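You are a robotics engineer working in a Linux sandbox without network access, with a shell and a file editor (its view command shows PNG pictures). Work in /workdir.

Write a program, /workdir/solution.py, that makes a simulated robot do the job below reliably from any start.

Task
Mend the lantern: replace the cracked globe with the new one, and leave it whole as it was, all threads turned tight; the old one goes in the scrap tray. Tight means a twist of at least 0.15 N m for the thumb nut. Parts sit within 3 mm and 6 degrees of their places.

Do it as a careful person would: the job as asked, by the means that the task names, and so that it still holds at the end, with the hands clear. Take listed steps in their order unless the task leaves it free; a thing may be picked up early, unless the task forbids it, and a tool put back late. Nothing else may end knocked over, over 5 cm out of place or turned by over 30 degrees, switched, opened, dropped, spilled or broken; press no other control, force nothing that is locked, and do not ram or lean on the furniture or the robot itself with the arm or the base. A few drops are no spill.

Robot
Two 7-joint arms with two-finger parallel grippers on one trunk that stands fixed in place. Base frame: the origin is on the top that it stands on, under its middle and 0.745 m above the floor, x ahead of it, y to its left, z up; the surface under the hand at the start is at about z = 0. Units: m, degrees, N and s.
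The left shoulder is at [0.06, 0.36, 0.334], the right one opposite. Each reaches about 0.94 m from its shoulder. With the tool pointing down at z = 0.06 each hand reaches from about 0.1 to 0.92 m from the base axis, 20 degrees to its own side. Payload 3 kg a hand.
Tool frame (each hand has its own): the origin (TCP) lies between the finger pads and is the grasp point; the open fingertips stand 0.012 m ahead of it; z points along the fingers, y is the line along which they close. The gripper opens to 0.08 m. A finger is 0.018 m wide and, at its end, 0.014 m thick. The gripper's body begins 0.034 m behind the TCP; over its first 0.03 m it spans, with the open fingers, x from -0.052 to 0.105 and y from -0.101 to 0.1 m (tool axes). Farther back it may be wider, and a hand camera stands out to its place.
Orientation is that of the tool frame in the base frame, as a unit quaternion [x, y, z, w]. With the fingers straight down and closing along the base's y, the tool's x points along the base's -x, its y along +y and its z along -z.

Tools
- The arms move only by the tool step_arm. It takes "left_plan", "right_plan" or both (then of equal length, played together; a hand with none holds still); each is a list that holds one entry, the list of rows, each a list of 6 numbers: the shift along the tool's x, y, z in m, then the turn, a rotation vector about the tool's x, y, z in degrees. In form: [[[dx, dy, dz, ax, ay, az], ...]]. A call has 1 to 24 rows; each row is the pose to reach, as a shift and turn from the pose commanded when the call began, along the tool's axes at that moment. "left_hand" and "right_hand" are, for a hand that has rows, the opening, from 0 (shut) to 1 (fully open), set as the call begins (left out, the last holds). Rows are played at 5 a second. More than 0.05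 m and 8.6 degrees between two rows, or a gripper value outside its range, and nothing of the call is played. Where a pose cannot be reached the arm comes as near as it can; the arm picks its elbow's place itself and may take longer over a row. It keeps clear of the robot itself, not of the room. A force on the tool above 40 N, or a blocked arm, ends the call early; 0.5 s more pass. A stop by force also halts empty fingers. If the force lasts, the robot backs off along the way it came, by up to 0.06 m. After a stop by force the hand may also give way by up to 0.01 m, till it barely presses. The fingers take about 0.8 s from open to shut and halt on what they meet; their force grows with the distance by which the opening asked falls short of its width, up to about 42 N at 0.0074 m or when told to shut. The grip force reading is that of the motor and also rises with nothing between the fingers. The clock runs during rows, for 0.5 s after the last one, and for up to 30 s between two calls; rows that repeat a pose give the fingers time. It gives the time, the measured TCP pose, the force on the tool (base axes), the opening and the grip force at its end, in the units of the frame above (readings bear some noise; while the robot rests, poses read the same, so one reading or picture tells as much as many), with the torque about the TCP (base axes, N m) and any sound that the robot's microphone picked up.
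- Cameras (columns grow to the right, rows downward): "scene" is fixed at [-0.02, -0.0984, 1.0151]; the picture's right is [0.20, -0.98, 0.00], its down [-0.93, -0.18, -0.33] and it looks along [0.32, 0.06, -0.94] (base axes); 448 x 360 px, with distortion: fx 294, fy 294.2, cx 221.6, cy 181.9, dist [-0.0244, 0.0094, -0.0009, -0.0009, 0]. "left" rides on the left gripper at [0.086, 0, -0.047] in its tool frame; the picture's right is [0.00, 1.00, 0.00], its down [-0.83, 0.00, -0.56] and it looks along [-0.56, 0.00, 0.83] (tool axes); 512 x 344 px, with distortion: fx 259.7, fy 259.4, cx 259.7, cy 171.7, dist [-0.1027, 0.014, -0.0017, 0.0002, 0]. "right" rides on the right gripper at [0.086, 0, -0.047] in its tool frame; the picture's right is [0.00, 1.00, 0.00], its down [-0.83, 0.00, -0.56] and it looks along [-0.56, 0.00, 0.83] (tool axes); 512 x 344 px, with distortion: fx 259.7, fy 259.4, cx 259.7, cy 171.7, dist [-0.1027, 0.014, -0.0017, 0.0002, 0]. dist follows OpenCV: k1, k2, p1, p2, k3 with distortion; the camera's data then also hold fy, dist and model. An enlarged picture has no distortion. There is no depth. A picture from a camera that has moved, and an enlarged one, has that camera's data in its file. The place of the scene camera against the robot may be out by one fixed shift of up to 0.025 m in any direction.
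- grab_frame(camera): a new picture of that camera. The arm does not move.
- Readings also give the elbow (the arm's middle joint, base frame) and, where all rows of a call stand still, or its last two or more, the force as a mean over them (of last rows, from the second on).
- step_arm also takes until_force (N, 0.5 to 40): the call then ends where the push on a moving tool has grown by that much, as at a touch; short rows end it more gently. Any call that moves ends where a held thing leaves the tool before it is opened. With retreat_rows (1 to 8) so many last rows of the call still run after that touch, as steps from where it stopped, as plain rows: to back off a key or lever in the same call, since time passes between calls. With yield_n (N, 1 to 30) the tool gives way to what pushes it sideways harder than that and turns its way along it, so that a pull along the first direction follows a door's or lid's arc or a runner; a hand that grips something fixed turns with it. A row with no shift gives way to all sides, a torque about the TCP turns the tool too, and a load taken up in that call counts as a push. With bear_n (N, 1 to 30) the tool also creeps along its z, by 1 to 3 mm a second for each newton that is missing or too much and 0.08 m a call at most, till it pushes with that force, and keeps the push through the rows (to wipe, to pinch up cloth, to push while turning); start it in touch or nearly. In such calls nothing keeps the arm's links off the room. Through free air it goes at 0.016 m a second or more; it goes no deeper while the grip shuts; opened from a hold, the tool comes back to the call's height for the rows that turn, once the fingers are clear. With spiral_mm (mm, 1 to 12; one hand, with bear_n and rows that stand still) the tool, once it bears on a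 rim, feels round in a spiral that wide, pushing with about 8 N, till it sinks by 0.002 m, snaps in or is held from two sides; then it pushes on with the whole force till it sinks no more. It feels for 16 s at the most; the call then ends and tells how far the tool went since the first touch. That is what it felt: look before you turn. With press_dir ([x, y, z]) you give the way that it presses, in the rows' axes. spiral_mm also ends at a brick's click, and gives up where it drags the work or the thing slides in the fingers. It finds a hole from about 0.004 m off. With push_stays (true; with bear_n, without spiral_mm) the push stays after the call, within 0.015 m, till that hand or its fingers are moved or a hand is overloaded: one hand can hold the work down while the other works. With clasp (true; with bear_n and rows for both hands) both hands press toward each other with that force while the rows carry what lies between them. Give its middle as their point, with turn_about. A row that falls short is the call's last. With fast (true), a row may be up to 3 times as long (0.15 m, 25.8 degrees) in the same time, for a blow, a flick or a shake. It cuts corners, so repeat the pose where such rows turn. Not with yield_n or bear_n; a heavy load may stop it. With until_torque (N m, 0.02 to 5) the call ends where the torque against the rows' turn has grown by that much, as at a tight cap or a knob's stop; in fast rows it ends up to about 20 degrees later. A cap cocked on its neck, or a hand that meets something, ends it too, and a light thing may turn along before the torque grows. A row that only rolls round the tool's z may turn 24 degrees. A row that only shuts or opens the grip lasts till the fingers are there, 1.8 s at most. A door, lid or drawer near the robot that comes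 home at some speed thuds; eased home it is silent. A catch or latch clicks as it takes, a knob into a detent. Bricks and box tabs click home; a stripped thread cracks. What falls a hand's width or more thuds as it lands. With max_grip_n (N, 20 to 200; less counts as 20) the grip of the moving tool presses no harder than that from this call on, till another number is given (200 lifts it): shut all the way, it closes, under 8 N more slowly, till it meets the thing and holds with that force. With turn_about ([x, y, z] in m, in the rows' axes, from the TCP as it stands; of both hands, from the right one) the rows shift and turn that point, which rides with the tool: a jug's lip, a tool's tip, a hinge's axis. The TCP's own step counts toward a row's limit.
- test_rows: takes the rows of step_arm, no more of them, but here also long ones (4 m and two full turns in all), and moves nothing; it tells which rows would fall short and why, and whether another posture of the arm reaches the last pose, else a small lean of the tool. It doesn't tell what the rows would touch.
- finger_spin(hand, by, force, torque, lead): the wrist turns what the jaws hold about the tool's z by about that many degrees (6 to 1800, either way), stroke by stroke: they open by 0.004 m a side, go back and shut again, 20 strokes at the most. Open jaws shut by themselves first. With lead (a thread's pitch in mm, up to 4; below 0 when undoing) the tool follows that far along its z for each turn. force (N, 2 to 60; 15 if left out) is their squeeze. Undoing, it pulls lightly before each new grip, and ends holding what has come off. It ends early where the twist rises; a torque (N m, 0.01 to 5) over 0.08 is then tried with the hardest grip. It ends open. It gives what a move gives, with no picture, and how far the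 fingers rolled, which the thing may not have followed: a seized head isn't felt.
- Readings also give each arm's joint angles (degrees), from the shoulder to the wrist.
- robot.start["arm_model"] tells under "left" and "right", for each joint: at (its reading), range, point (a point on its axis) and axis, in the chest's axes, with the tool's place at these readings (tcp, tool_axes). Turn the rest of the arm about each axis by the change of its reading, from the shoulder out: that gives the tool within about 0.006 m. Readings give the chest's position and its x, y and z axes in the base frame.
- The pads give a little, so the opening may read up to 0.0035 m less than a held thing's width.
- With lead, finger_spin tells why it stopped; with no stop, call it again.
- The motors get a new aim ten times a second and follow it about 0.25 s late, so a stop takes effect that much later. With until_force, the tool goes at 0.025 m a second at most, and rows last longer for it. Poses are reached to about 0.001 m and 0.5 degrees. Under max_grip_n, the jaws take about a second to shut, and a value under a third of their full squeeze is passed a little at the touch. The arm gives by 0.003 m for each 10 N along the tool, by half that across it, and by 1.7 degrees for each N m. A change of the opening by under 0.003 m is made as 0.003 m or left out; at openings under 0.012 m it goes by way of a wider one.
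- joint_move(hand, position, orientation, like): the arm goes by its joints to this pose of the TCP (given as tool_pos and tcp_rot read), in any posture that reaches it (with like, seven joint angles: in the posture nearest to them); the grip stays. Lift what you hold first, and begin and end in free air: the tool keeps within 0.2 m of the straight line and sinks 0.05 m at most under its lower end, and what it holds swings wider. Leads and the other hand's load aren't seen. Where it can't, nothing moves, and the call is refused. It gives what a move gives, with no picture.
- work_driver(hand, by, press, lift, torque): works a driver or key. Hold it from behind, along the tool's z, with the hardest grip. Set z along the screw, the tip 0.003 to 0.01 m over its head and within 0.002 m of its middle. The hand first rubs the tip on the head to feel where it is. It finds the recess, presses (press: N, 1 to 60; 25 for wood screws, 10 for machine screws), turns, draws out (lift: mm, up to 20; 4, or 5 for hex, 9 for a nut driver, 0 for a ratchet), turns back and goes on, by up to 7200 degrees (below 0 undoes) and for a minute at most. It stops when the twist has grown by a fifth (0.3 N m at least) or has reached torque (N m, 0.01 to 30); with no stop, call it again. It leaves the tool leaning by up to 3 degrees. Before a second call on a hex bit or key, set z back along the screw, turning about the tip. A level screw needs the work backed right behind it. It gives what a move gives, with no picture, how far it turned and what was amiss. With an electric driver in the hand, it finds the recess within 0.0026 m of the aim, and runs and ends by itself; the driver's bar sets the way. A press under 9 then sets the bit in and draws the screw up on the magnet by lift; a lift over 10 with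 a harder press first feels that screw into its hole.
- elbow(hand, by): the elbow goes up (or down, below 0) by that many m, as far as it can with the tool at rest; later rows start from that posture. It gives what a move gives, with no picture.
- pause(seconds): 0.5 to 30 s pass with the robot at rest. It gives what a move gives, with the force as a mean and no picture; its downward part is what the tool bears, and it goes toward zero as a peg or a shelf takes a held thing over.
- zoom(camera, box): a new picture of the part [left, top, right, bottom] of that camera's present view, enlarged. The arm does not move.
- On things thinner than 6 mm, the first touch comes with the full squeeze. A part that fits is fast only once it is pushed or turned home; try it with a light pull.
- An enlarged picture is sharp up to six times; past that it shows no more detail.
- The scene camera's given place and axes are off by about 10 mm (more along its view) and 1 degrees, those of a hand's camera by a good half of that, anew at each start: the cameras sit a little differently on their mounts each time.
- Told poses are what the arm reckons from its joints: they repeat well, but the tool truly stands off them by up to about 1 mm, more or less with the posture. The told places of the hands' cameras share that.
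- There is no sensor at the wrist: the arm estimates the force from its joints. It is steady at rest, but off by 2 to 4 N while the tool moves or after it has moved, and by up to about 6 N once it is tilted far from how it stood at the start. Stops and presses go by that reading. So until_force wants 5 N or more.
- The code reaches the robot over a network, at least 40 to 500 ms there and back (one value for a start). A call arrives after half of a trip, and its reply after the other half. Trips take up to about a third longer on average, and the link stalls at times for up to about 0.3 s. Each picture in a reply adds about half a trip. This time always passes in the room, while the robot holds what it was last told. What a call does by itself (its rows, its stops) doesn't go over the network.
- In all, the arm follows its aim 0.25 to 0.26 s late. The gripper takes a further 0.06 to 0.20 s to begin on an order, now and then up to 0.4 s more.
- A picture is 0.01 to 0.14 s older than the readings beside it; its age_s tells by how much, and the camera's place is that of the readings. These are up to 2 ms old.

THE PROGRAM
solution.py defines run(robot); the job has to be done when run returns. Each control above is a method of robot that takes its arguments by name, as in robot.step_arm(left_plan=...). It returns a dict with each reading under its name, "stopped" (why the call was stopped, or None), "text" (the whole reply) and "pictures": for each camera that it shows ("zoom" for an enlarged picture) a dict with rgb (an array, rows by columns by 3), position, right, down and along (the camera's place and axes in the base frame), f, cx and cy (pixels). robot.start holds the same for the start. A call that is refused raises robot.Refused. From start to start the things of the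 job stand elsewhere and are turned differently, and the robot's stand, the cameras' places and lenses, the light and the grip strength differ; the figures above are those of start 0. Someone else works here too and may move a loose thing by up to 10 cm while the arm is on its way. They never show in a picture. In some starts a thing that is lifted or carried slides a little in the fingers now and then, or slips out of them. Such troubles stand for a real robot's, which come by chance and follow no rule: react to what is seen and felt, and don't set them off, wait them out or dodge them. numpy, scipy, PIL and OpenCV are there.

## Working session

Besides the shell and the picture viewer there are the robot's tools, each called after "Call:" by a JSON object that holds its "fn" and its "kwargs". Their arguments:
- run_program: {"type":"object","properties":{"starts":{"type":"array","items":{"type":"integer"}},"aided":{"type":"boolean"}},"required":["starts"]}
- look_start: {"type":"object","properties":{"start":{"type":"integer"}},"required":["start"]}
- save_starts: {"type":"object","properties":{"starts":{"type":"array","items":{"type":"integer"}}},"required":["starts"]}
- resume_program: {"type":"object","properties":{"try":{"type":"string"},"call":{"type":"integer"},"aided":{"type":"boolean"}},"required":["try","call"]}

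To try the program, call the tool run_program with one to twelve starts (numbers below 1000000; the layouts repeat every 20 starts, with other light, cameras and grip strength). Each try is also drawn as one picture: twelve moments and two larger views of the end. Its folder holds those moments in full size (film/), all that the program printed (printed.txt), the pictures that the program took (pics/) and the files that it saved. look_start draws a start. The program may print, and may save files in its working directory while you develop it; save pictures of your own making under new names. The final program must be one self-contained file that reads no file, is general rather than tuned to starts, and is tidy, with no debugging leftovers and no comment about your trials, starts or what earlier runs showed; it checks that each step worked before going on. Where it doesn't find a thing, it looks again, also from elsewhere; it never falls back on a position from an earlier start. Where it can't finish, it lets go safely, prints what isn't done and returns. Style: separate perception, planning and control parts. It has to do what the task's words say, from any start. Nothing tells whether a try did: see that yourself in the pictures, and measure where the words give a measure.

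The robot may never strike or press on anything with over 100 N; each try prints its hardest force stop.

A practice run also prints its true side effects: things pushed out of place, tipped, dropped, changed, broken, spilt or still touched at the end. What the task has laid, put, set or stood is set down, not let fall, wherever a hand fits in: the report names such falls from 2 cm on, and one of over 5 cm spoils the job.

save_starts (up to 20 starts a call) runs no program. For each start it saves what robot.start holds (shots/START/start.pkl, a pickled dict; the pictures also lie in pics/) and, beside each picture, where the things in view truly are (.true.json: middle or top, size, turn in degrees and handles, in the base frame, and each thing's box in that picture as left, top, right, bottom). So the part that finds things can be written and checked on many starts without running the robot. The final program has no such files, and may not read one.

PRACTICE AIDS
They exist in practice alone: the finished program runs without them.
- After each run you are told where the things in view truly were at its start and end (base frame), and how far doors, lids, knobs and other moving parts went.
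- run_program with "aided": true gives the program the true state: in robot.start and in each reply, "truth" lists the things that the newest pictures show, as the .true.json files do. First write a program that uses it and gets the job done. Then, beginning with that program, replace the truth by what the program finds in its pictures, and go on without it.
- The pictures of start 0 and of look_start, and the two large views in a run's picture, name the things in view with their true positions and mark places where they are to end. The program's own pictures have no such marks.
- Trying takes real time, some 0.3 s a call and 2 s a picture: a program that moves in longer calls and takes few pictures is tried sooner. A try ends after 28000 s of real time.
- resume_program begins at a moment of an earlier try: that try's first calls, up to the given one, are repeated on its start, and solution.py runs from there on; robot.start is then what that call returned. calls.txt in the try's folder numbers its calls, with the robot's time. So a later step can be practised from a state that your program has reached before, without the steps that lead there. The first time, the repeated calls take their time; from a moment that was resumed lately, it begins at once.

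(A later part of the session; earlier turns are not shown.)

```bash
cd /workdir && sed -n 1,520p solution.py
```

```text
"""Change the globe of a lantern with two arms and their hand cameras.

Parts: measures of the things, perception, planning, control, and the job itself.
Lengths are in metres and angles in degrees, in the robot's base frame.
"""
import itertools
import math
from typing import NamedTuple

import cv2
import numpy as np
from scipy import ndimage
from scipy.optimize import least_squares
from scipy.spatial.transform import Rotation

# ======================================================================================
# Measures of the things
# ======================================================================================

POSTS = (0.048, -0.048)             # where the two posts stand, along the lantern's x axis
TANK_RADIUS, TANK_TOP, STUD_TOP = 0.06, 0.052, 0.141
NUT_RADIUS, NUT_BORE, NUT_WHEEL, NUT_HEIGHT = 0.01253, 0.00325, 0.010, 0.014
NUT_TOP = 0.146                     # top of a tight nut
THREAD_PITCH, THREAD_LENGTH = 0.001, 0.006
TIGHT = 0.15                        # N m
DOME_RADIUS, KNOB_RADIUS, HOOD_HEIGHT, HOOD_TOP = 0.034, 0.0109, 0.041, 0.163
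GLOBE_RADIUS, GLOBE_BORE, GLOBE_HEIGHT, GLOBE_TOP = 0.028, 0.0246, 0.075, 0.127
SCRAP_SIZE, SCRAP_RIM, TRAY_FLOOR = np.array([0.17, 0.15]), 0.03, 0.004
STAND_TOP, STAND_LEAN = 0.265, 0.3  # of the leaflet's stand, whose face leans away from the robot

# A finger as blocks between cross sections: (tool z, half width, span outward from the pad).
FINGER_PARTS = [[(0.013, 0.010, (-0.0005, 0.011)), (-0.009, 0.011, (-0.0005, 0.017))],
                [(-0.007, 0.011, (0.003, 0.017)), (-0.034, 0.012, (0.008, 0.028))]]

FINGERTIP, PALM = 0.012, 0.034      # ahead of the TCP and behind it

UP = np.array([0.0, 0.0, 1.0])


class Trouble(Exception):
    """A step did not work."""


class Slip(Trouble):
    """A part has left the fingers."""


def at(xy, z):
    return np.array([xy[0], xy[1], z], float)


def heading(angle):
    return np.array([math.cos(math.radians(angle)), math.sin(math.radians(angle))])


def bearing(vector):
    return math.degrees(math.atan2(vector[1], vector[0]))


def length(vector):
    return float(np.linalg.norm(vector))


def limited(vector, most):
    return vector * min(1.0, most / (length(vector) + 1e-12))


def wrap(angle, period=360.0):
    return (angle + period / 2) % period - period / 2


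def rotation(vector):
    return Rotation.from_rotvec(vector, degrees=True).as_matrix()


def tool_axes(yaw, pitch=0.0):
    """Fingers down. At yaw 0 the camera rides on the -x side; pitch swings the fingers to that side."""
    return rotation([0, 0, yaw]) @ np.diag([-1.0, 1.0, -1.0]) @ rotation([0, pitch, 0])


class Pose(NamedTuple):
    position: np.ndarray
    axes: np.ndarray

    def __matmul__(self, other):
        return Pose(self.carry(other.position), self.axes @ other.axes)

    def carry(self, points):
        return self.position + np.asarray(points) @ self.axes.T

    def inverse(self):
        return Pose(-self.position @ self.axes, self.axes.T)

    def changed(self, change, frame):
        """Shifted along the axes of a frame, and turned about them."""
        return Pose(self.position + frame @ change[:3], rotation(frame @ change[3:]) @ self.axes)

    @property
    def yaw(self):
        return bearing(self.axes[:, 0])

    @property
    def tilt(self):
        return math.degrees(math.acos(min(1.0, self.axes[2, 2])))


def upright(position, yaw=0.0):
    return Pose(np.array(position, float), rotation([0, 0, yaw]))


def circle(centre, radius):
    return centre + radius * np.array([at(heading(angle), 0) for angle in range(0, 360, 15)])


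# ======================================================================================
# Perception
# ======================================================================================

class View:
    """One picture with the place of its camera, which rides on a tool (the carrier) whose fingers are gap apart."""

    def __init__(self, picture, carrier, mount, gap):
        self.rgb = np.asarray(picture["rgb"], np.float32)
        self.height, self.width = self.rgb.shape[:2]
        self.focal = np.array([picture["f"], picture.get("fy", picture["f"])], float)
        self.middle = np.array([picture["cx"], picture["cy"]], float)
        self.dist = np.array(picture.get("dist", np.zeros(5)), float)
        self.carrier = carrier
        self.smooth = cv2.GaussianBlur(self.rgb, (0, 0), 0.7)
        self.place(mount)
        self.clear = np.ones((self.height, self.width), np.uint8)
        for side in (-1, 1):
            for part in FINGER_PARTS:
                corners = [[x * half, side * (gap / 2 + y), z] for z, half, ys in part for x in (-1, 1) for y in ys]
                self.block(carrier.carry(corners))

    def block(self, corners):
        """Leaves out the part of the picture that a convex thing covers."""
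        cv2.fillConvexPoly(self.clear, cv2.convexHull(self.project(corners).round().astype(np.int32)), 0)

    def place(self, mount):
        self.origin, self.axes = self.carrier @ mount

    def project(self, points):
        local = (np.asarray(points) - self.origin) @ self.axes
        flat = np.clip(local[..., :2] / np.maximum(local[..., 2:], 1e-3), -1.7, 1.7)
        x, y = flat[..., 0], flat[..., 1]
        k1, k2, p1, p2, k3 = self.dist
        r2 = x * x + y * y
        gain = 1 + r2 * (k1 + r2 * (k2 + r2 * k3))
        bent = np.stack([x * gain + 2 * p1 * x * y + p2 * (r2 + 2 * x * x),
                         y * gain + p1 * (r2 + 2 * y * y) + 2 * p2 * x * y], -1)
        return self.middle + self.focal * bent

    def holds(self, pixels, margin=2):
        u, v = pixels[..., 0], pixels[..., 1]
        inside = (u > margin) & (u < self.width - 1 - margin) & (v > margin) & (v < self.height - 1 - margin)
        return inside & (self.clear[np.where(inside, v, 0).astype(int), np.where(inside, u, 0).astype(int)] > 0)

    def sample(self, pixels, image=None):
        pixels = pixels.astype(np.float32)
        return cv2.remap(self.rgb if image is None else image, pixels[..., 0], pixels[..., 1],
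                         cv2.INTER_LINEAR, borderMode=cv2.BORDER_REPLICATE)

    def pixel_size(self, point):
        return float((point - self.origin) @ self.axes[:, 2] / self.focal[0])


def edge_field(rgb, seen):
    """Edges as (cos, sin) of twice their normal's angle; the length is near 1 at clear edges of any contrast."""
    logs = cv2.GaussianBlur(np.log(rgb + 12), (0, 0), 0.9)
    gx, gy = cv2.Sobel(logs, cv2.CV_32F, 1, 0) / 8, cv2.Sobel(logs, cv2.CV_32F, 0, 1) / 8
    weight = cv2.erode(seen.astype(np.uint8), np.ones((5, 5), np.uint8)) / ((gx * gx + gy * gy).sum(-1) + 0.0015)
    return np.dstack([(gx * gx - gy * gy).sum(-1) * weight, (2 * gx * gy).sum(-1) * weight])


class Plan:
    """A view redrawn as from straight above, true to scale for all that lies at height z."""

    def __init__(self, view, xy, z, reach, cell):
        steps = np.arange(-round(reach / cell), round(reach / cell) + 1) * cell
        self.cell = cell
        self.points = np.stack(np.broadcast_arrays(xy[0] + steps[None, :], xy[1] + steps[:, None], z), -1)
        pixels = view.project(self.points)
        blur = 0.4 * cell / max(view.pixel_size(at(xy, z)), 1e-5)
        self.rgb = view.sample(pixels, cv2.GaussianBlur(view.rgb, (0, 0), min(blur, 6)) if blur > 0.6 else None)
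        self.seen = view.holds(pixels)
        self.edges = edge_field(self.rgb, self.seen)

    def ring_score(self, radius):
        """For each cell, how well edges follow a circle round it: about 0.8 for a whole clean one."""
        radius = radius / self.cell
        y, x = np.mgrid[-int(radius + 3):int(radius + 3) + 1, -int(radius + 3):int(radius + 3) + 1].astype(np.float32)
        distance = np.hypot(x, y) + 1e-6
        kernel = np.exp(-0.5 * ((distance - radius) / 0.7) ** 2)
        kernel /= kernel.sum() * distance ** 2
        return (cv2.filter2D(self.edges[..., 0], -1, kernel * (x * x - y * y), borderType=cv2.BORDER_CONSTANT)
                + cv2.filter2D(self.edges[..., 1], -1, kernel * 2 * x * y, borderType=cv2.BORDER_CONSTANT))

    def peaks(self, score, count=1, apart=0.01):
        """The best places of a score map, as (score, point)."""
        size = 2 * int(apart / self.cell / 2) + 1
        rows, columns = np.nonzero(score >= ndimage.maximum_filter(score, max(size, 3)))
        order = np.argsort(-score[rows, columns])[:count]
        return [(float(score[rows[i], columns[i]]), self.points[rows[i], columns[i]].copy()) for i in order]


class Shape:
    """A rigid thing in its own frame.

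    rings: level circular edges (x, z, radius), or arcs (x, z, radius, from, to).
    bodies: turned parts (x, [(z, radius), ...]), which hide what lies behind them and show their outlines.
    lines: straight edges (start, end).
    """

    def __init__(self, rings=(), bodies=(), lines=(), spacing=0.001):
        self.rings, self.profiles, points, tangents = list(rings), list(bodies), [], []
        for x, z, radius, *arc in rings:
            first, last = np.radians(arc or (0, 360))
            angles = np.linspace(first, last, round((last - first) * np.clip(radius / spacing, 4, 20)), endpoint=False)
            points.append(np.c_[x + radius * np.cos(angles), radius * np.sin(angles), 0 * angles + z])
            tangents.append(np.c_[-np.sin(angles), np.cos(angles), 0 * angles])
        for start, end in np.array(lines):
            points.append(np.linspace(start, end, round(length(end - start) / spacing)))
            tangents.append(0 * points[-1] + (end - start) / length(end - start))
        self.points, self.tangents = np.concatenate(points), np.concatenate(tangents)
        self.bodies = [(np.array([x, 0, 0]), *np.array(profile).T) for x, profile in bodies]
        self.spacing = spacing

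    def outline(self, eye):
        """Points and tangents of the edges that an eye at this place faces."""
        points, tangents = [self.points], [self.tangents]
        for foot, heights, radii in self.bodies:
            z = np.arange(heights[0] + self.spacing, heights[-1] - self.spacing / 2, self.spacing)
            radius = np.interp(z, heights, radii)
            slope = (np.interp(z + 1e-5, heights, radii) - radius) / 1e-5
            cosine = (radius + slope * (eye[2] - z)) / (length((eye - foot)[:2]) + 1e-9)
            z, radius, slope, cosine = (values[np.abs(cosine) < 0.95] for values in (z, radius, slope, cosine))
            for side in (-1, 1):
                angles = math.radians(bearing(eye - foot)) + side * np.arccos(cosine)
                points.append(foot + np.c_[radius * np.cos(angles), radius * np.sin(angles), z])
                along = np.cross(np.c_[np.cos(angles), np.sin(angles), -slope], eye - points[-1])
                tangents.append(along / np.linalg.norm(along, axis=1, keepdims=True))
        return np.concatenate(points), np.concatenate(tangents)

    def hides(self, points, eye, margin=-0.0004):
        """Which of the points lie behind one of the bodies."""
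        hidden = np.zeros(len(points), bool)
        for foot, heights, radii in self.bodies:
            z = np.linspace(heights[0] + 0.0003, heights[-1] - 0.0003, 3 + round((heights[-1] - heights[0]) / 0.003))
            part = (z - points[:, 2:]) / (eye[2] - points[:, 2:])
            crossing = (points - foot)[:, None, :2] + part[..., None] * (eye - points)[:, None, :2]
            hidden |= ((np.linalg.norm(crossing, axis=-1) < np.interp(z, heights, radii) + margin) & (part > 0)).any(1)
        return hidden


class Sighting:
    """A shape's pose, fitted to the edges in one view.

    spread: how far the pose may be out, as shifts along and turns about the axes of frame.
    covers: things (shape, pose in this shape's frame) that hide parts of it.
    """

    def __init__(self, view, shape, pose, spread, frame=np.eye(3), covers=()):
        self.view, self.shape, self.pose, self.frame, self.covers = view, shape, pose, frame, covers
        self.spread, self.support = np.array(spread, float), 0.0

    @property
    def position(self):
        return self.pose.position

    @property
    def good(self):
        return self.support > 0.55

    @property
    def distinct(self):
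        """Whether its edges stand out from the picture's grain."""
        view = self.view
        before, after = (view.sample((self.edges + side * self.normals)[None], view.smooth) for side in (-1, 1))
        steps = [np.median(np.linalg.norm(step, axis=-1)) for step in (after - before, view.smooth[:, 2:] - view.smooth[:, :-2])]
        return steps[0] > 3 * steps[1]

    def outline(self, pose):
        """The points of the shape's visible edges, in its own frame, with their normals in the picture."""
        eye = pose.inverse().carry(self.view.origin)
        points, tangents = self.shape.outline(eye)
        hidden = self.shape.hides(points, eye)
        for shape, place in self.covers:
            inverse = place.inverse()
            hidden |= shape.hides(inverse.carry(points), inverse.carry(eye), 0.0012)
        points, tangents = points[~hidden], tangents[~hidden]
        along = self.view.project(pose.carry(points + 1e-4 * tangents)) - self.view.project(pose.carry(points))
        return points, along[:, ::-1] * [1, -1] / (np.linalg.norm(along, axis=1, keepdims=True) + 1e-9)

    def search(self, reach, steps):
        """Tries all changes of the pose on a grid, and keeps the one whose outline lies best on edges."""
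        view = self.view
        ranges = [step * np.arange(-round(far / step), round(far / step) + 1) for far, step in zip(reach, steps)]
        shifts = np.array(list(itertools.product(*ranges[:3]))) @ self.frame.T
        blur = max(0.5, 0.35 * steps[0] / view.pixel_size(self.position))
        field = cv2.GaussianBlur(edge_field(view.rgb, view.clear), (0, 0), blur)
        field[[0, -1]] = field[:, [0, -1]] = 0
        found = []
        for turn in itertools.product(*ranges[3:]):
            pose = self.pose.changed(np.r_[0, 0, 0, turn], self.frame)
            points, normals = self.outline(pose)
            every = 1 + len(points) // 200
            points, (nx, ny) = points[::every], normals[::every].T
            edges = view.sample(view.project(pose.carry(points) + shifts[:, None]), field)
            scores = (edges * np.c_[nx * nx - ny * ny, 2 * nx * ny]).sum(-1).mean(-1)
            found.append((scores.max(), Pose(pose.position + shifts[scores.argmax()], pose.axes)))
        self.pose = max(found, key=lambda item: item[0])[1]
        return self

    def home_in(self, reach, rise, turn):
        """Searches on finer and finer grids of place, height and yaw."""
        finest = max(1.5 * self.view.pixel_size(self.position), 0.0006)
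        step = None
        while step != finest:
            step = max(finest, reach / 10)
            angle = math.degrees(step / POSTS[0])
            self.search((reach, reach, rise, 0, 0, turn), (step, step, 2.5 * step, 1, 1, angle))
            reach, rise, turn = 2 * step, min(rise, 2.5 * step), min(turn, 2 * angle)

    def match(self, span):
        """Pairs each point of the outline with the best edge within span pixels. Returns how many are in view."""
        points, normals = self.outline(self.pose)
        pixels = self.view.project(self.pose.carry(points))
        seen = self.view.holds(pixels, span + 1)
        if seen.sum() < 20:
            self.points, self.normals, self.edges = points[:0], normals[:0], pixels[:0]
            return 0
        points, normals, pixels = points[seen], normals[seen], pixels[seen]
        steps = np.arange(-span - 1.5, span + 1.51, 0.25)
        profile = self.view.sample(pixels[:, None] + normals[:, None] * steps[None, :, None], self.view.smooth)
        slope = 4 * np.linalg.norm(ndimage.gaussian_filter1d(profile, 2.0, axis=1, order=1, mode="nearest"), axis=-1)
        slope, steps = slope[:, 6:-6], steps[6:-6]
        before, peak, after = slope[:, :-2], slope[:, 1:-1], slope[:, 2:]
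        merit = peak * ((peak > before) & (peak >= after) & (peak > 1.5)) * np.exp(-(steps[1:-1] / span) ** 2)
        best = np.arange(len(points)), merit.argmax(1)
        shift = steps[1:-1][best[1]] + 0.125 * (before - after)[best] / np.minimum((before - 2 * peak + after)[best], -1e-6)
        found = merit[best] > 0
        self.points, self.normals, self.edges = points[found], normals[found], (pixels + normals * shift[:, None])[found]
        return len(points)

    def errors(self, pose):
        """By how many pixels the outline misses its edges at a pose."""
        return ((self.view.project(pose.carry(self.points)) - self.edges) * self.normals).sum(1)

    def fit(self):
        start, change, self.support = self.pose, np.zeros(6), 0.0
        wide = [span for span in (16, 8) if span * self.view.pixel_size(self.position) < 0.0013]
        for span in wide + [4, 2.5, 1.5]:
            count = self.match(span)
            if len(self.points) < 20:
                return self
            for _ in range(4):
                errors = self.errors(start.changed(change * self.spread, self.frame))
                slopes = np.stack([self.errors(start.changed((change + nudge) * self.spread, self.frame)) - errors
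                                   for nudge in 0.01 * np.eye(6)], 1) / 0.01
                weighted = slopes.T / (1 + (errors / (0.2 * span)) ** 2)
                change -= np.linalg.solve(weighted @ slopes + np.eye(6), weighted @ errors + change)
            self.pose = start.changed(change * self.spread, self.frame)
        self.support = float(np.sum(np.abs(self.errors(self.pose)) < 0.7) / count)
        return self


class Mount:
    """How a hand camera truly sits on its tool."""

    SPREAD = np.array([0.006, 0.006, 0.01, 0.6, 0.6, 0.6])

    def __init__(self, told):
        self.told, self.error, self.proven = told, np.zeros(6), False

    def pose(self, error=None):
        return self.told.changed(self.error if error is None else error, self.told.axes)

    def learn(self, sightings, guess):
        """Fits the mount to sightings of a thing that stands on the table. Returns its pose and the worst view's misfit."""
        spread = np.r_[self.SPREAD, 0.05, 0.05, 0.0001, 0.02, 0.02, 5.0]

        def misses(p):
            pose, result = guess.changed(p[6:], np.eye(3)), []
            for sighting in sightings:
                sighting.view.place(self.pose(p[:6]))
                result.append(sighting.errors(pose) * sighting.view.pixel_size(pose.position))
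            return result

        def cost(p, softness):
            return np.r_[softness * np.arcsinh(np.concatenate(misses(p * spread)) / softness) / 0.001, p]

        values = np.r_[self.error, np.zeros(6)] / spread
        for softness in (0.003, 0.0003):
            values = least_squares(cost, values, args=(softness,), max_nfev=20).x
        values *= spread
        self.error = values[:6]
        return guess.changed(values[6:], np.eye(3)), max(float(np.median(np.abs(errors))) for errors in misses(values))


# A part's shape has its origin in the middle of its top, the base's in the middle of its foot.
NUT_FACE = Shape(rings=[(0, 0, NUT_RADIUS), (0, 0, NUT_BORE)], spacing=0.00065)
NUT_SHAPE = Shape(rings=NUT_FACE.rings + [(0, -NUT_WHEEL, NUT_RADIUS)],
                  bodies=[(0, [(-NUT_WHEEL, NUT_RADIUS), (0, NUT_RADIUS)])], spacing=0.00065)
GLOBE_SHAPE = Shape(rings=[(0, 0, GLOBE_BORE), (0, -0.001, GLOBE_RADIUS), (0, 0.001 - GLOBE_HEIGHT, GLOBE_RADIUS)],
                    bodies=[(0, [(0.001 - GLOBE_HEIGHT, GLOBE_RADIUS), (-0.001, GLOBE_RADIUS)])], spacing=0.0015)
HOOD_SHAPE = Shape(
    rings=[(x, z, 0.011, outward - 130, outward + 130) for x, outward in zip(POSTS, (0, 180)) for z in (-0.031, -0.036)]
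    + [(x, -0.031, 0.0036) for x in POSTS] + [(0, -0.036, DOME_RADIUS, first, first + 140) for first in (20, 200)]
    + [(0, -0.002, KNOB_RADIUS), (0, 0, 0.009)],
    bodies=[(0, [(0.0203 * math.sin(angle) - 0.036, DOME_RADIUS * math.cos(angle)) for angle in np.linspace(0, 1.2, 9)]),
            (0, [(-0.017, KNOB_RADIUS), (-0.002, KNOB_RADIUS), (0, 0.009)])]
    + [(x, [(-0.036, 0.011), (-0.031, 0.011)]) for x in POSTS],
    lines=[((x * 0.034, y, -0.031), (x * 0.04, y, -0.031)) for x in (-1, 1) for y in (-0.0089, 0.0089)])
BASE_SHAPE = Shape(
    rings=[(0, 0.0592, 0.033), (0, 0.0592, 0.0303), (0, 0.0473, 0.0595)]
    + [(x, z, radius) for x in POSTS for z, radius in ((0.127, 0.0059), (STUD_TOP, 0.002))],
    bodies=[(x, [(low, radius), (high, radius)]) for x in POSTS for low, high, radius in ((0.056, 0.127, 0.0059), (0.127, 0.1385, 0.003))])


class Kind(NamedTuple):
    """What parts of one kind share."""
    shape: Shape
    height: float
    radius: float       # of its footprint
    width: float        # between the fingers that hold it
    grip: float         # TCP over its top when it is held
    opening: float
    squeeze: float      # N
    hover: float        # over its place on the lantern while it is lined up
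    round: bool


NUT = Kind(NUT_SHAPE, NUT_HEIGHT, NUT_RADIUS, 0.024, 0.001, 0.036, 200, 0.016, True)
UPTURNED_NUT = NUT._replace(height=NUT_WHEEL, grip=0.0045)    # its top is then the face that the boss stands on
HOOD = Kind(HOOD_SHAPE, HOOD_HEIGHT, 0.059, 0.021, -0.003, 0.04, 200, 0.03, False)
GLOBE = Kind(GLOBE_SHAPE, GLOBE_HEIGHT, GLOBE_RADIUS, 0.056, -0.011, 0.074, 20, 0.02, True)


class Part:
    """A part of the lantern, with what is known of it."""

    def __init__(self, name, kind, material, x, top):
        self.name, self.kind, self.shape, self.material = name, kind, kind.shape, material
        self.seat = np.array([x, 0, top])   # its top's place on the lantern
        self.rise = 0.0                     # of a nut, up its thread
        self.twist = 0.0                    # the most that a nut has taken while it was tightened
        self.pose = None                    # where it stands while it is loose
        self.lying = None                   # the pose of a globe that has fallen on its side
        self.in_hand = None                 # its pose in the tool's frame while it is held
        self.yaw = None                     # of the tool that set it down

    def count(self, turn):
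        """Follows a nut up its thread by some degrees."""
        self.rise = float(np.clip(self.rise + THREAD_PITCH * turn / 360, 0, THREAD_LENGTH))

    def hull(self, pose, margin=0.003):
        """Points round all of it."""
        return pose.carry(np.concatenate([circle(-UP * z, self.kind.radius + margin) for z in (-0.002, self.kind.height + 0.002)]))


class Lantern:
    """The base, with the parts that are on it."""

    name = "lantern"

    def __init__(self, parts):
        self.pose, self.parts = None, list(parts)

    def place(self, part):
        return self.pose @ upright(part.seat + UP * part.rise)

    def model(self, kinds=(NUT,)):
        """The base as one shape with the parts of some kinds; and the other parts, which have play, as covers."""
        rings, bodies, covers = list(BASE_SHAPE.rings), list(BASE_SHAPE.profiles), []
        for part in self.parts:
            x, _, top = part.seat + UP * part.rise
            if part.kind in kinds:
                rings += [(x + aside, top + z, *rest) for aside, z, *rest in part.shape.rings]
                bodies += [(x + aside, [(top + z, radius) for z, radius in profile]) for aside, profile in part.shape.profiles]
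            else:
                covers.append((part.shape, upright(part.seat)))
        return Shape(rings, bodies), covers


def ramp(values, zero, one):
    return np.clip((values - zero) / (one - zero), 0, 1)


def table_colour(views):
    """The colour of the table's wood, which fills most of what a camera sees near the robot."""
    plans = [Plan(view, view.origin, 0.0, 0.2, 0.005) for view in views]
    logs = np.log(np.concatenate([plan.rgb[plan.seen] for plan in plans]) + 6)
    warmth = logs[:, 0] - logs[:, 2]
    return np.median(logs[warmth > np.median(warmth)], 0)


def materials(rgb, wood):
    """For each pixel, from 0 to 1, how much it looks like each material. Colours count against the wood's."""
    logs = np.log(cv2.GaussianBlur(rgb, (0, 0), 0.8) + 6) - wood.astype(np.float32)
    warm, green, light = logs[..., 0] - logs[..., 2], logs[..., 1] - logs[..., 0], logs.mean(-1)
    paint = ramp(green, 0.27, 0.38)
    grey, dark = ramp(warm, -0.2, -0.31) * (1 - paint), ramp(light, -0.35, -0.6)
    return {"paint": paint, "brass": ramp(warm, 0.25, 0.5), "yellow": ramp(warm + green, 0.17, 0.3),
            "grey": grey, "black": grey * dark, "white": grey * (1 - dark),
            "floor": ramp(warm, -0.34, -0.26) * ramp(warm, 0.3, 0.2) * ramp(light, -0.95, -0.75) * (1 - paint)}


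class Survey:
    """What several views from above show of the table, on one grid."""

    CELL = 0.004

    def __init__(self, views, wood):
        self.views, self.materials = views, [materials(view.rgb, wood) for view in views]
        self.grid = np.stack(np.meshgrid(np.arange(-0.05, 0.7, self.CELL), np.arange(-0.72, 0.72, self.CELL)), -1)

    def layers(self, material, z):
        """For each view: the material that lies behind each cell at height z, and whether the cell is in view."""
```

```bash
cd /workdir && sed -n 520,1020p solution.py
```

```text
        """For each view: the material that lies behind each cell at height z, and whether the cell is in view."""
        points = np.dstack([self.grid, np.full(self.grid.shape[:2], z)])
        for view, found in zip(self.views, self.materials):
            pixels = view.project(points)
            seen = view.holds(pixels).astype(np.float32)
            yield view.sample(pixels, found[material]) * seen, seen

    def share(self, material, z, outer, inner=0.0):
        """The material's share of a disc or ring round each cell, as a mean over the views."""
        steps = np.arange(-round(outer / self.CELL), round(outer / self.CELL) + 1) * self.CELL
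        distance = np.hypot(steps[:, None], steps[None, :])
        kernel = ((distance <= outer) & (distance >= inner)).astype(np.float32)
        amount, seen = map(sum, zip(*self.layers(material, z)))
        return cv2.filter2D(amount, -1, kernel) / np.maximum(cv2.filter2D(seen, -1, kernel), kernel.sum())

    def best(self, score, least, apart=0.06, count=3):
        rows, columns = np.nonzero((score >= ndimage.maximum_filter(score, int(2 * apart / self.CELL))) & (score > least))
        order = np.argsort(-score[rows, columns])[:count]
        return [self.grid[rows[i], columns[i]] for i in order]

    def nearest(self, xy):
        return min(self.views, key=lambda view: length(view.origin[:2] - xy))

    def lanterns(self):
        """Likely places of the lantern, the best first: a green disc with bare table round it."""
        return self.best(self.share("paint", 0.04, TANK_RADIUS) * self.share("floor", 0.04, 0.095, 0.07), 0.1)

    def white_globes(self):
        """Likely places of an upright white globe: a white column with a round rim on top."""
        white = np.minimum(self.share("white", 0.07, GLOBE_RADIUS), self.share("white", 0.035, GLOBE_RADIUS))
        found = []
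        for xy in self.best(white * self.share("floor", 0.05, 0.06, 0.042), 0.2, 0.035, 60):
            top = at(xy, GLOBE_HEIGHT)
            plan = Plan(self.nearest(xy), xy, GLOBE_HEIGHT, 0.055, 0.001)
            rim = [np.minimum(plan.ring_score(k * GLOBE_RADIUS), plan.ring_score(k * GLOBE_BORE)) for k in (0.96, 1, 1.04)]
            found += plan.peaks(np.max(rim, 0) * (np.linalg.norm(plan.points - top, axis=-1) < 0.02))
        return [point[:2] for score, point in sorted(found, key=lambda item: -item[0]) if score > 0.65]

    def scrap_tray(self):
        """The black tray's middle and the bearing of its long side, or None."""
        amount, seen = map(sum, zip(*self.layers("black", SCRAP_RIM * 0.7)))
        black = (amount > 0.5 * np.maximum(seen, 1)).astype(np.uint8)
        black = cv2.morphologyEx(black, cv2.MORPH_OPEN, np.ones((3, 3), np.uint8))
        found = []
        for outline in cv2.findContours(black, cv2.RETR_EXTERNAL, cv2.CHAIN_APPROX_SIMPLE)[0]:
            middle, sides, angle = cv2.minAreaRect(outline)
            misfit = np.abs(np.sort(sides)[::-1] * self.CELL - SCRAP_SIZE).max()
            if misfit < 0.03 and cv2.contourArea(cv2.convexHull(outline)) > 0.75 * sides[0] * sides[1]:
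                found.append((misfit, self.grid[0, 0] + self.CELL * np.array(middle), angle + 90 * (sides[1] > sides[0])))
        return min(found, key=lambda item: item[0])[1:] if found else None

    def blobs(self, material, z, radius):
        """Likely places of a small thing of one material."""
        return self.best(self.share(material, z, radius) * (1 - self.share(material, z, 3.2 * radius, 2.4 * radius)), 0.3, 0.03, 6)

    def stand_room(self):
        """For each cell, how far off the foot of the leaflet's stand is: the white that covers the far table."""
        votes = np.zeros(self.grid.shape[:2])
        for amount, seen in self.layers("white", 0.0):
            white = cv2.morphologyEx((amount > 0.6).astype(np.uint8), cv2.MORPH_OPEN, np.ones((2, 2), np.uint8))
            covered = np.zeros_like(white)
            for outline in cv2.findContours(white, cv2.RETR_EXTERNAL, cv2.CHAIN_APPROX_SIMPLE)[0]:
                if cv2.contourArea(outline) * self.CELL ** 2 > 0.0015 and self.grid[0, outline[..., 0].max(), 0] > 0.55:
                    cv2.fillConvexPoly(covered, cv2.convexHull(outline), 1)
            votes += np.where(covered, 1, -seen)
        return self.CELL * ndimage.distance_transform_edt(votes <= 0)

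    def even_room(self):
        """For each cell, how far the bare and even surface reaches round it."""
        points = np.dstack([self.grid, np.zeros(self.grid.shape[:2])])
        even, nearness = np.zeros(points.shape[:2], bool), np.full(points.shape[:2], np.inf)
        for view, found in zip(self.views, self.materials):
            pixels, distance = view.project(points), np.linalg.norm(points - view.origin, axis=-1)
            better = view.holds(pixels) & (distance < nearness)
            bare = (view.sample(pixels, unevenness(view)) < 1) & (view.sample(pixels, found["floor"]) > 0.5)
            even[better], nearness[better] = bare[better], distance[better]
        return self.CELL * ndimage.distance_transform_edt(even)

    def read(self, image, xy):
        """A map's values at places on the table."""
        cells = np.round((np.asarray(xy) - self.grid[0, 0]) / self.CELL).astype(int)
        return image[np.clip(cells[..., 1], 0, image.shape[0] - 1), np.clip(cells[..., 0], 0, image.shape[1] - 1)]


def unevenness(view):
    """Above 1 at the edges of things on the table, below 1 for wood grain and soft shadows."""
    millimetre = 0.001 / view.pixel_size(view.origin + view.axes[:, 2] * view.origin[2])
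    light = np.log(view.rgb.mean(-1) + 6)
    return np.abs(cv2.GaussianBlur(light, (0, 0), 2.7 * millimetre) - cv2.GaussianBlur(light, (0, 0), 8 * millimetre)) / 0.04


def share_of(view, wood, material, centre, radius):
    """A material's share of what the view shows of a level disc; None where it shows less than half of it."""
    plan = Plan(view, centre, centre[2], radius, 0.002)
    disc = np.linalg.norm(plan.points - centre, axis=-1) <= radius
    seen = disc & plan.seen
    return float(materials(plan.rgb, wood)[material][seen].mean()) if seen.sum() > 0.5 * disc.sum() else None


def shows_boss(view, top):
    """Whether a loose nut lies upside down: its top is plain, but the other face has a boss round the bore."""
    plan = Plan(view, top, top[2], 0.014, 0.00025)
    light, radius = np.log(plan.rgb[..., :2] + 12), np.linalg.norm(plan.points - top, axis=-1)
    detail = np.abs(cv2.GaussianBlur(light, (0, 0), 1.5) - cv2.GaussianBlur(light, (0, 0), 3.0)).mean(-1)
    ring = plan.seen & (radius > 0.0055) & (radius < 0.0098)
    return np.mean(detail[ring] > 0.025) > 0.05


def sight(view, shape, guess, reach, rise=0.0, turn=0.0, lean=0.15, covers=()):
    """Finds a thing at rest whose place may be out by reach, its height by rise and its yaw by turn."""
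    spread = (0.003, 0.003, max(rise, 0.0004), lean, lean, 3.0 if turn else 0.0)
    found = []
    for share in (0, 0.4, 1):
        sighting = Sighting(view, shape, guess, spread, covers=covers)
        if share:
            sighting.home_in(share * reach, share * rise, share * turn)
        found.append(sighting.fit())
        if sighting.support > 0.85:
            break
    return max(found, key=lambda sighting: sighting.support)


def sight_lying(view, xy):
    """Finds a globe that lies on its side near xy, whichever way it points."""
    end = Pose(np.array([GLOBE_HEIGHT / 2, 0, 0]), rotation([0, 90, 0]))
    guesses = [upright(at(xy, GLOBE_RADIUS + TRAY_FLOOR / 2), yaw) @ end for yaw in range(0, 180, 20)]
    return max((sight(view, GLOBE_SHAPE, guess, 0.025, 0.001, 10, 0.5) for guess in guesses), key=lambda sighting: sighting.support)


def sight_held(view, part):
    """Finds a part between the fingers; it may have slid, turned, and swung about the line along which they close."""
    spin = 0 if part.kind.round else 1
    spread, steps = (0.002, 0.0005, 0.003, 0.3, 3.0, 3.0 * spin), (0.001, 1, 0.0007, 1, 1.5, 1.5)
    found = []
    for searches in ([], [(0, 0, 0.014, 0, 0, 24 * spin)], [(0.006, 0, 0.01, 0, 12, 0), (0.002, 0, 0.002, 0, 0, 12 * spin)]):
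        sighting = Sighting(view, part.shape, view.carrier @ part.in_hand, spread, view.carrier.axes)
        for reach in searches:
            sighting.search(reach, steps)
        found.append((sighting.fit().support - 0.03 * len(searches), sighting))
    return max(found, key=lambda item: item[0])[1]


# ======================================================================================
# Planning
# ======================================================================================

CLEAR = 0.2                             # TCP height at which empty fingers pass over the lantern
NEAR_REACH, FAR_REACH = 0.29, 0.83      # from an arm's shoulder, with the fingers down
WRIST_RANGE, WRIST_LENGTH = (-205.0, 115.0), 0.21
SHOULDER_ROOM = 0.21                    # a low hand keeps this far from the other arm's shoulder
PARKING = (0.12, 0.6), (-0.42, 0.42)    # the x and y between which parts are set down
LEAN = 15.0                             # of a hand that has no room upright
LYING_PITCHES = (-25.0, 50.0)           # at these the hand clears the table, and also after a quarter turn

# Points of the hand's body, on two levels, of the wrist and of a fingertip, in the tool's frame.
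HAND_POINTS = np.array([[x, y, z] for x in np.arange(-0.05, 0.116, 0.015) for y in np.linspace(-0.1, 0.1, 15)
                        for z in (-PALM, -PALM - 0.08) if x < 0.045 or abs(y) < 0.045])
WRIST_POINTS = np.concatenate([circle(-UP * back, 0.06) for back in (0.16, WRIST_LENGTH, 0.28)])
FINGER_POINTS = np.array([[x, y, FINGERTIP] for x in (-0.01, 0.01) for y in (0, 0.017)])


class Obstacle(NamedTuple):
    xy: np.ndarray
    radius: float
    top: float


def reach_margin(arm, places):
    """How far inside the arm's reach the worst of the places lies."""
    distances = [length(np.asarray(xy)[:2] - arm.shoulder) for xy in places]
    return min(min(distances) - NEAR_REACH, FAR_REACH - max(distances))


def crampedness(arm, xy):
    """By how much a place is too near to the ends of the arm's reach, or to the other arm's shoulder, for comfort."""
    return max(0.04 - reach_margin(arm, [xy]), 0) + max(0.25 - length(xy - arm.other_shoulder), 0)


def within_reach(arm, position):
    """The nearest position that the arm reaches."""
    far = FAR_REACH - 0.3 * max(position[2] - 0.2, 0)
    distance = np.clip(length(position[:2] - arm.shoulder), NEAR_REACH + 0.01, far)
    return at(arm.shoulder + distance * heading(arm.azimuth(position)), position[2])


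def wrist_angle(arm, xy, yaw):
    return arm.side * (yaw - arm.azimuth(xy))


def usable_yaws(arm, xy, yaw=0.0, period=30.0, swing=10.0):
    """The yaws, a period apart, that the wrist can take at xy with swing to spare, the easiest first."""
    low, high = WRIST_RANGE
    yaws = yaw + period * np.arange(-round(720 / period), round(720 / period) + 1)
    yaws = [one for one in yaws if low + swing < wrist_angle(arm, xy, one) < high - swing]
    return sorted(yaws, key=lambda one: abs(wrist_angle(arm, xy, one) - (low + high) / 2))


def nearest_yaw(arm, xy, yaw=0.0, period=30.0):
    return min(usable_yaws(arm, xy, yaw, period), key=lambda one: abs(one - arm.yaw))


def viewpoint(arm, point, yaw, above, back=0.02):
    """A TCP position above a point, set back so that the fingers do not hide it."""
    return within_reach(arm, point + UP * above - back * tool_axes(yaw)[:, 0])


def half_stroke(rise):
    """How far to either side fingers on a nut can swing before they meet the hood's dome."""
    return float(np.clip(33 + 3500 * rise, 33, 48))


def pitch_in_hand(part):
    """The tool's pitch at which a held part is upright."""
    axis = part.in_hand.axes[:, 2]
    return math.degrees(math.atan2(axis[0], -axis[2]))


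def yaw_in_hand(part):
    """The yaw of a held part, less that of the tool."""
    return bearing(tool_axes(0, pitch_in_hand(part)) @ part.in_hand.axes[:, 0])


def askew(part):
    """Whether a part sits too crookedly in the fingers to be fitted."""
    return abs(pitch_in_hand(part)) > 10 or (not part.kind.round and abs(wrap(yaw_in_hand(part) + 90, 180)) > 40)


def carrying_pose(part, position, yaw):
    """The tool's (position, yaw, pitch) that holds a part upright with its top at a position."""
    pitch = pitch_in_hand(part)
    return position - tool_axes(yaw, pitch) @ part.in_hand.position, yaw, pitch


def grip_position(kind, top, pitch=0.0):
    """Where the TCP takes a part; leaning fingers reach lower with one corner."""
    return top + UP * (kind.grip + 0.009 * abs(math.radians(pitch)))


def lying_grips(arm, pose):
    """Ways to take a lying globe by either end, as (its pose with that end for its top, TCP position, yaw, pitch)."""
    ends = pose, pose @ Pose(-UP * GLOBE_HEIGHT, rotation([180, 0, 0]))
    return [(end, end.carry(UP * GLOBE.grip) + UP * 0.001, yaw, pitch) for pitch in LYING_PITCHES for end in ends
            for yaw in usable_yaws(arm, end.position, bearing(pitch * end.axes[:, 2]), 360, 0)]


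def hand_points(position, yaw, pitch=0.0, opening=0.08):
    finger = FINGER_POINTS + [0, opening / 2, 0]
    return Pose(position, tool_axes(yaw, pitch)).carry(np.concatenate([HAND_POINTS, WRIST_POINTS, finger, finger * [1, -1, 1]]))


class Table:
    """Room on the table, as a survey shows it."""

    def __init__(self, survey):
        self.survey, self.even, self.stand = survey, survey.even_room(), survey.stand_room()

    def stand_gap(self, points):
        """How far some points stay from the leaflet's stand."""
        points = points[points[:, 2] < STAND_TOP + 0.01]
        return self.survey.read(self.stand, points[:, :2] - points[:, 2:] * [STAND_LEAN, 0]).min(initial=1.0)

    def clearance(self, points, obstacles):
        gaps = [np.linalg.norm(points[points[:, 2] < one.top + 0.005, :2] - one.xy, axis=1).min(initial=1.0) - one.radius
                for one in obstacles]
        return min(gaps + [self.stand_gap(points) - 0.01])

    def grips(self, arm, kind, top, yaws, pitch, obstacles):
        """Those of the yaws that leave the hand room round a part, as (cost, yaw), the best first."""
        found = []
        for yaw in yaws:
            points = hand_points(grip_position(kind, top, pitch), yaw, pitch, kind.opening)
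            room = self.clearance(points, obstacles)
            low = points[(points[:, 2] < SCRAP_RIM) & (np.linalg.norm(points - top, axis=1) > 0.03)]
            rim_room = self.survey.read(self.even, low[:, :2]).min(initial=0.01)
            if room > 0.004:
                wrist = top - WRIST_LENGTH * tool_axes(yaw, pitch)[:, 2]
                cost = 5 * max(0.04 - room, 0) + 15 * (0.01 - rim_room) + 10 * max(0.02 - reach_margin(arm, [wrist]), 0)
                found.append((cost + abs(wrist_angle(arm, top, yaw) + 45) / 1500, yaw))
        return sorted(found)

    def hemmed_in(self, arm, xy, home):
        """The share of the table round xy from which a part that strayed there would be hard for both arms to take."""
        points = np.concatenate([circle(at(xy, 0), radius)[:, :2] for radius in (0.04, 0.07, 0.1)])
        own, other, trunk, lantern = (np.linalg.norm(points - one, axis=1) for one in (arm.shoulder, arm.other_shoulder, 0, home))
        reached = sum((near > NEAR_REACH) & (near < FAR_REACH) & (far > SHOULDER_ROOM) for near, far in ((own, other), (other, own)))
        free = (trunk > PARKING[0][0]) & (lantern > 2 * TANK_RADIUS) & (self.survey.read(self.stand, points) > 0.045)
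        return 1 - np.mean(free & (reached > 0))

    def resting_spots(self, arms, kind, pitch, home, obstacles):
        """Bare places in reach of the arms where the first can set a part down, as (xy, yaw), the best first."""
        grid = self.survey.grid[::4, ::4].reshape(-1, 2)
        low, high = np.transpose(PARKING)
        places, spots = [], []
        for xy in grid[np.all((grid > low) & (grid < high), 1)]:
            margin = min(reach_margin(arm, [xy]) for arm in arms)
            room = min([self.survey.read(self.even, xy)] + [length(xy - one.xy) - one.radius for one in obstacles])
            room -= max(kind.radius, kind.opening / 2)
            if min(margin - 0.02, room - 0.005, self.survey.read(self.stand, xy) - 0.06) > 0:
                way = self.stand_gap(np.linspace(at(home, CLEAR), at(xy, CLEAR), 12))
                cost = 0.3 * length(xy - home) + 4 * max(0.03 - room, 0) + 5 * max(0.14 - way, 0)
                cost += 3 * max(crampedness(arm, xy) for arm in arms) + 1.5 * self.hemmed_in(arms[0], xy, home)
                places.append((cost, xy))
        for cost, xy in sorted(places, key=lambda place: place[0])[:80]:
            yaws = usable_yaws(arms[0], xy, swing=30)
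            spots += [(cost + more, xy, yaw) for more, yaw in self.grips(arms[0], kind, at(xy, kind.height), yaws, pitch, obstacles)[:1]]
        return [spot[1:] for spot in sorted(spots, key=lambda spot: spot[0])]


# ======================================================================================
# Control
# ======================================================================================

# Postures, as joint angles.
READY = [5, -30, 0, 125, 0, 115, 0]             # fingers down, in front of the shoulder
OFFERING = [20, -20, -2, 143, 100, 74, -35]     # fingers toward the other hand, one over the other
ACCEPTING = [24, -23, -9, 143, 91, 72, 59]      # fingers toward the other hand, side by side


class Arm:
    """One arm with its gripper and camera. A pose is a TCP position with a yaw and a pitch (see tool_axes)."""

    def __init__(self, robot, name):
        self.robot, self.name, self.reply = robot, name, robot.start
        self.side = 1 if name == "left" else -1
        self.model, self.chest = robot.start["arm_model"][name], np.array(robot.start["chest position"])
        self.shoulder = (self.chest + self.model["point"][0])[:2]
        self.other_shoulder = self.shoulder * [1, -1]
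        self.lens = robot.start["pictures"][name]
        camera_axes = Rotation.from_matrix(np.c_[self.lens["right"], self.lens["down"], self.lens["along"]]).as_matrix()
        self.mount = Mount(self.pose.inverse() @ Pose(np.array(self.lens["position"]), camera_axes))
        self.wood = None        # the table's colour in this camera
        self.table = self.held = None
        self.take_over()

    def reading(self, key):
        return self.reply[f"{self.name}_{key}"]

    @property
    def pose(self):
        return Pose(np.array(self.reading("tool_pos")), Rotation.from_quat(self.reading("tcp_rot")).as_matrix())

    @property
    def gap(self):
        return self.reading("finger_gap")

    @property
    def force(self):
        return np.array(self.reading("ft_force"))

    @property
    def twist(self):
        return self.reading("ft_torque")[2]

    @property
    def hang(self):
        """How far the fingers, or what they hold, reach below the TCP."""
        return self.held.in_hand.position[2] + self.held.kind.height if self.held else FINGERTIP

    def azimuth(self, position):
        return bearing(position[:2] - self.shoulder)

    def take_over(self):
        """Takes the measured pose for the commanded one, after a call that ended elsewhere than asked."""
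        self.aim, self.aim_axes = self.pose
        rough = self.azimuth(self.aim) + self.side * self.reading("joint angles")[6]
        self.yaw = rough + wrap(bearing(self.aim_axes[:, 1]) - 90 - rough)
        self.pitch = math.degrees(math.asin(np.clip(self.aim_axes[2, 0], -1, 1)))

    def path(self, goals, step, turn):
        """Poses, one for each row, along straight lines through the goals."""
        poses, last = [], np.r_[self.aim, self.yaw, self.pitch]
        for goal in goals:
            change = goal - last
            near = min(length(pose[:2] - self.other_shoulder) for pose in (last, goal)) < 0.25
            rows = max(length(change[:3]) / min(step, 0.018 if near else 1), length(change[3:]) / turn)
            poses += list(np.linspace(last, goal, 1 + max(1, math.ceil(rows - 1e-6)))[1:])
            last = goal
        return poses

    def rows(self, poses):
        shifts = [self.aim_axes.T @ (pose[:3] - self.aim) for pose in poses]
        turns = [Rotation.from_matrix(self.aim_axes.T @ tool_axes(*pose[3:])).as_rotvec(degrees=True) for pose in poses]
        turns = [turn * (1 - 360 / length(turn)) if abs(pose[3] - self.yaw) > 180 else turn for pose, turn in zip(poses, turns)]
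        return [[float(value) for value in np.r_[shift, turn]] for shift, turn in zip(shifts, turns)]

    def goal(self, position=None, yaw=None, pitch=None):
        return np.r_[self.aim if position is None else position,
                     self.yaw if yaw is None else yaw, self.pitch if pitch is None else pitch]

    def play(self, poses, opening=None, **options):
        """Plays poses as rows. Returns why it stopped early, or None."""
        if opening is not None:
            options[f"{self.name}_hand"] = float(np.clip(opening / 0.08, 0, 1))
        while poses:
            count = next((i for i, pose in enumerate(poses[:24]) if abs(pose[3] - self.yaw) > 150), 24)
            part, poses = poses[:count], poses[count:]
            self.reply = self.robot.step_arm(**{f"{self.name}_plan": [self.rows(part)]}, **options)
            options.pop(f"{self.name}_hand", None)
            self.aim, (self.yaw, self.pitch) = part[-1][:3].copy(), part[-1][3:]
            self.aim_axes = tool_axes(self.yaw, self.pitch)
            stop = self.reply["stopped"] or next((key for key in self.reply if "out of reach" in key), None)
            if stop:
                self.take_over()
            if self.held and ("left the tool" in str(stop) or not self.holds(self.held)):
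                raise Slip(f"the {self.held.name} slipped out of the fingers")
            if stop:
                return stop
        return None

    def move(self, *goals, step=0.045, turn=8.0, wait=0, settle=0, **options):
        poses = self.path(goals, step, turn)
        return self.play([self.goal()] * wait + poses + poses[-1:] * settle, **options)

    def trim(self):
        """In free air: learns from the measured pose where the commanded one truly is."""
        position, axes = self.pose
        self.aim = self.aim + 0.7 * (position - self.aim)
        slant = Rotation.from_matrix(self.aim_axes.T @ axes).as_rotvec(degrees=True)
        self.aim_axes = self.aim_axes @ rotation(0.5 * slant)

    def grip(self, opening, **options):
        """Moves the fingers alone, and gives them time even if they start late."""
        options.update({f"{self.name}_plan": [[[0.0] * 6] * 6], f"{self.name}_hand": min(opening / 0.08, 1.0)})
        self.reply = self.robot.step_arm(**options)
        if self.reply["stopped"]:
            self.take_over()

    def shut_on(self, part):
        """Shuts the fingers on a part. Returns whether they hold it."""
        self.grip(0.0, max_grip_n=part.kind.squeeze)
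        return self.holds(part)

    def look(self, points=None):
        """A picture from the hand camera; enlarged round the given points."""
        if points is None:
            picture = self.robot.grab_frame(camera=self.name)["pictures"][self.name]
        else:
            whole = View(self.lens, self.pose, self.mount.pose(), self.gap)
            pixels, size = whole.project(points), np.array([whole.width, whole.height])
            low, high = np.clip(pixels.min(0), 0, size), np.clip(pixels.max(0), 0, size)
            half = size * np.clip(np.max((high - low) / size), 0.2, 1.0) / 2
            middle = np.clip((low + high) / 2, half, size - half)
            box = [int(round(value)) for value in np.r_[middle - half, middle + half]]
            picture = self.robot.zoom(camera=self.name, box=box)["pictures"]["zoom"]
        return View(picture, self.pose, self.mount.pose(), self.gap)

    def posture(self, angles):
        """Goes by the joints to a posture."""
        position, axes = np.array(self.model["tcp"]), np.array(self.model["tool_axes"])
        for joint in reversed(range(7)):
            turn = rotation(np.array(self.model["axis"][joint]) * (angles[joint] - self.model["at"][joint]))
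            position, axes = self.model["point"][joint] + turn @ (position - self.model["point"][joint]), turn @ axes
        self.reply = self.robot.joint_move(hand=self.name, position=(self.chest + position).tolist(),
                                           orientation=Rotation.from_matrix(axes).as_quat().tolist(),
                                           like=[float(angle) for angle in angles])
        self.take_over()

    def reaches(self, goals):
        reply = self.robot.test_rows(**{f"{self.name}_plan": [self.rows(goals)]})
        return not any("fall short" in key for key in reply)

    def go(self, *goals, **options):
        """A move that has to arrive."""
        stop = self.move(*goals, **options)
        if stop:
            raise Trouble(f"the {self.name} arm was stopped: {stop}")

    def holds(self, part):
        return abs(self.gap - part.kind.width) < 0.004

    def legs(self, position, yaw, pitch, height):
        """Goals that lead to a pose: up to the height, across with room for the shoulder, and down."""
        height = max(height, min(self.aim[2], position[2]))
        first, last = self.goal(at(self.aim, max(height, self.aim[2]))), self.goal(at(position, max(height, position[2])), yaw, pitch)
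        middle = (first + last) / 2
        middle[:2] = self.shoulder + heading(self.azimuth(middle)) * max(length(middle[:2] - self.shoulder), NEAR_REACH)
        goals = [first] * bool(first[2] > self.aim[2] + 0.002) + [middle, last]
        return goals + [self.goal(position, yaw, pitch)] * bool(last[2] > position[2] + 0.002)

    def route(self, position, yaw, pitch=0.0, height=0.0):
        """As legs, but over the top of the leaflet's stand where they would graze it on the way."""
        goals = self.legs(position, yaw, pitch, height)
        if self.table:
            poses = [self.goal()] + self.path(goals, 0.03, 15.0)
            gaps = [self.table.stand_gap(hand_points(pose[:3], *pose[3:])) for pose in poses]
            if min(gaps) < min(0.015, gaps[0] - 0.005, gaps[-1] - 0.005):
                return self.legs(position, yaw, pitch, max(height, STAND_TOP + 0.025 + self.hang))
        return goals

    def travel(self, position, yaw, pitch=0.0, height=0.0, **options):
        self.go(*self.route(position, yaw, pitch, height), settle=1, **options)
        self.trim()

    def centre_on(self, position, yaw=None, pitch=None, tolerance=0.0006):
        """Small corrections in free air, till the tool stands at the pose; its height may be out by twice the tolerance."""
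        for _ in range(3):
            if length((self.pose.position - position) * [1, 1, 0.5]) < tolerance and yaw is None:
                return
            self.go(self.goal(position, yaw, pitch), step=0.003, settle=1)
            self.aim, yaw = self.pose.position, None
```

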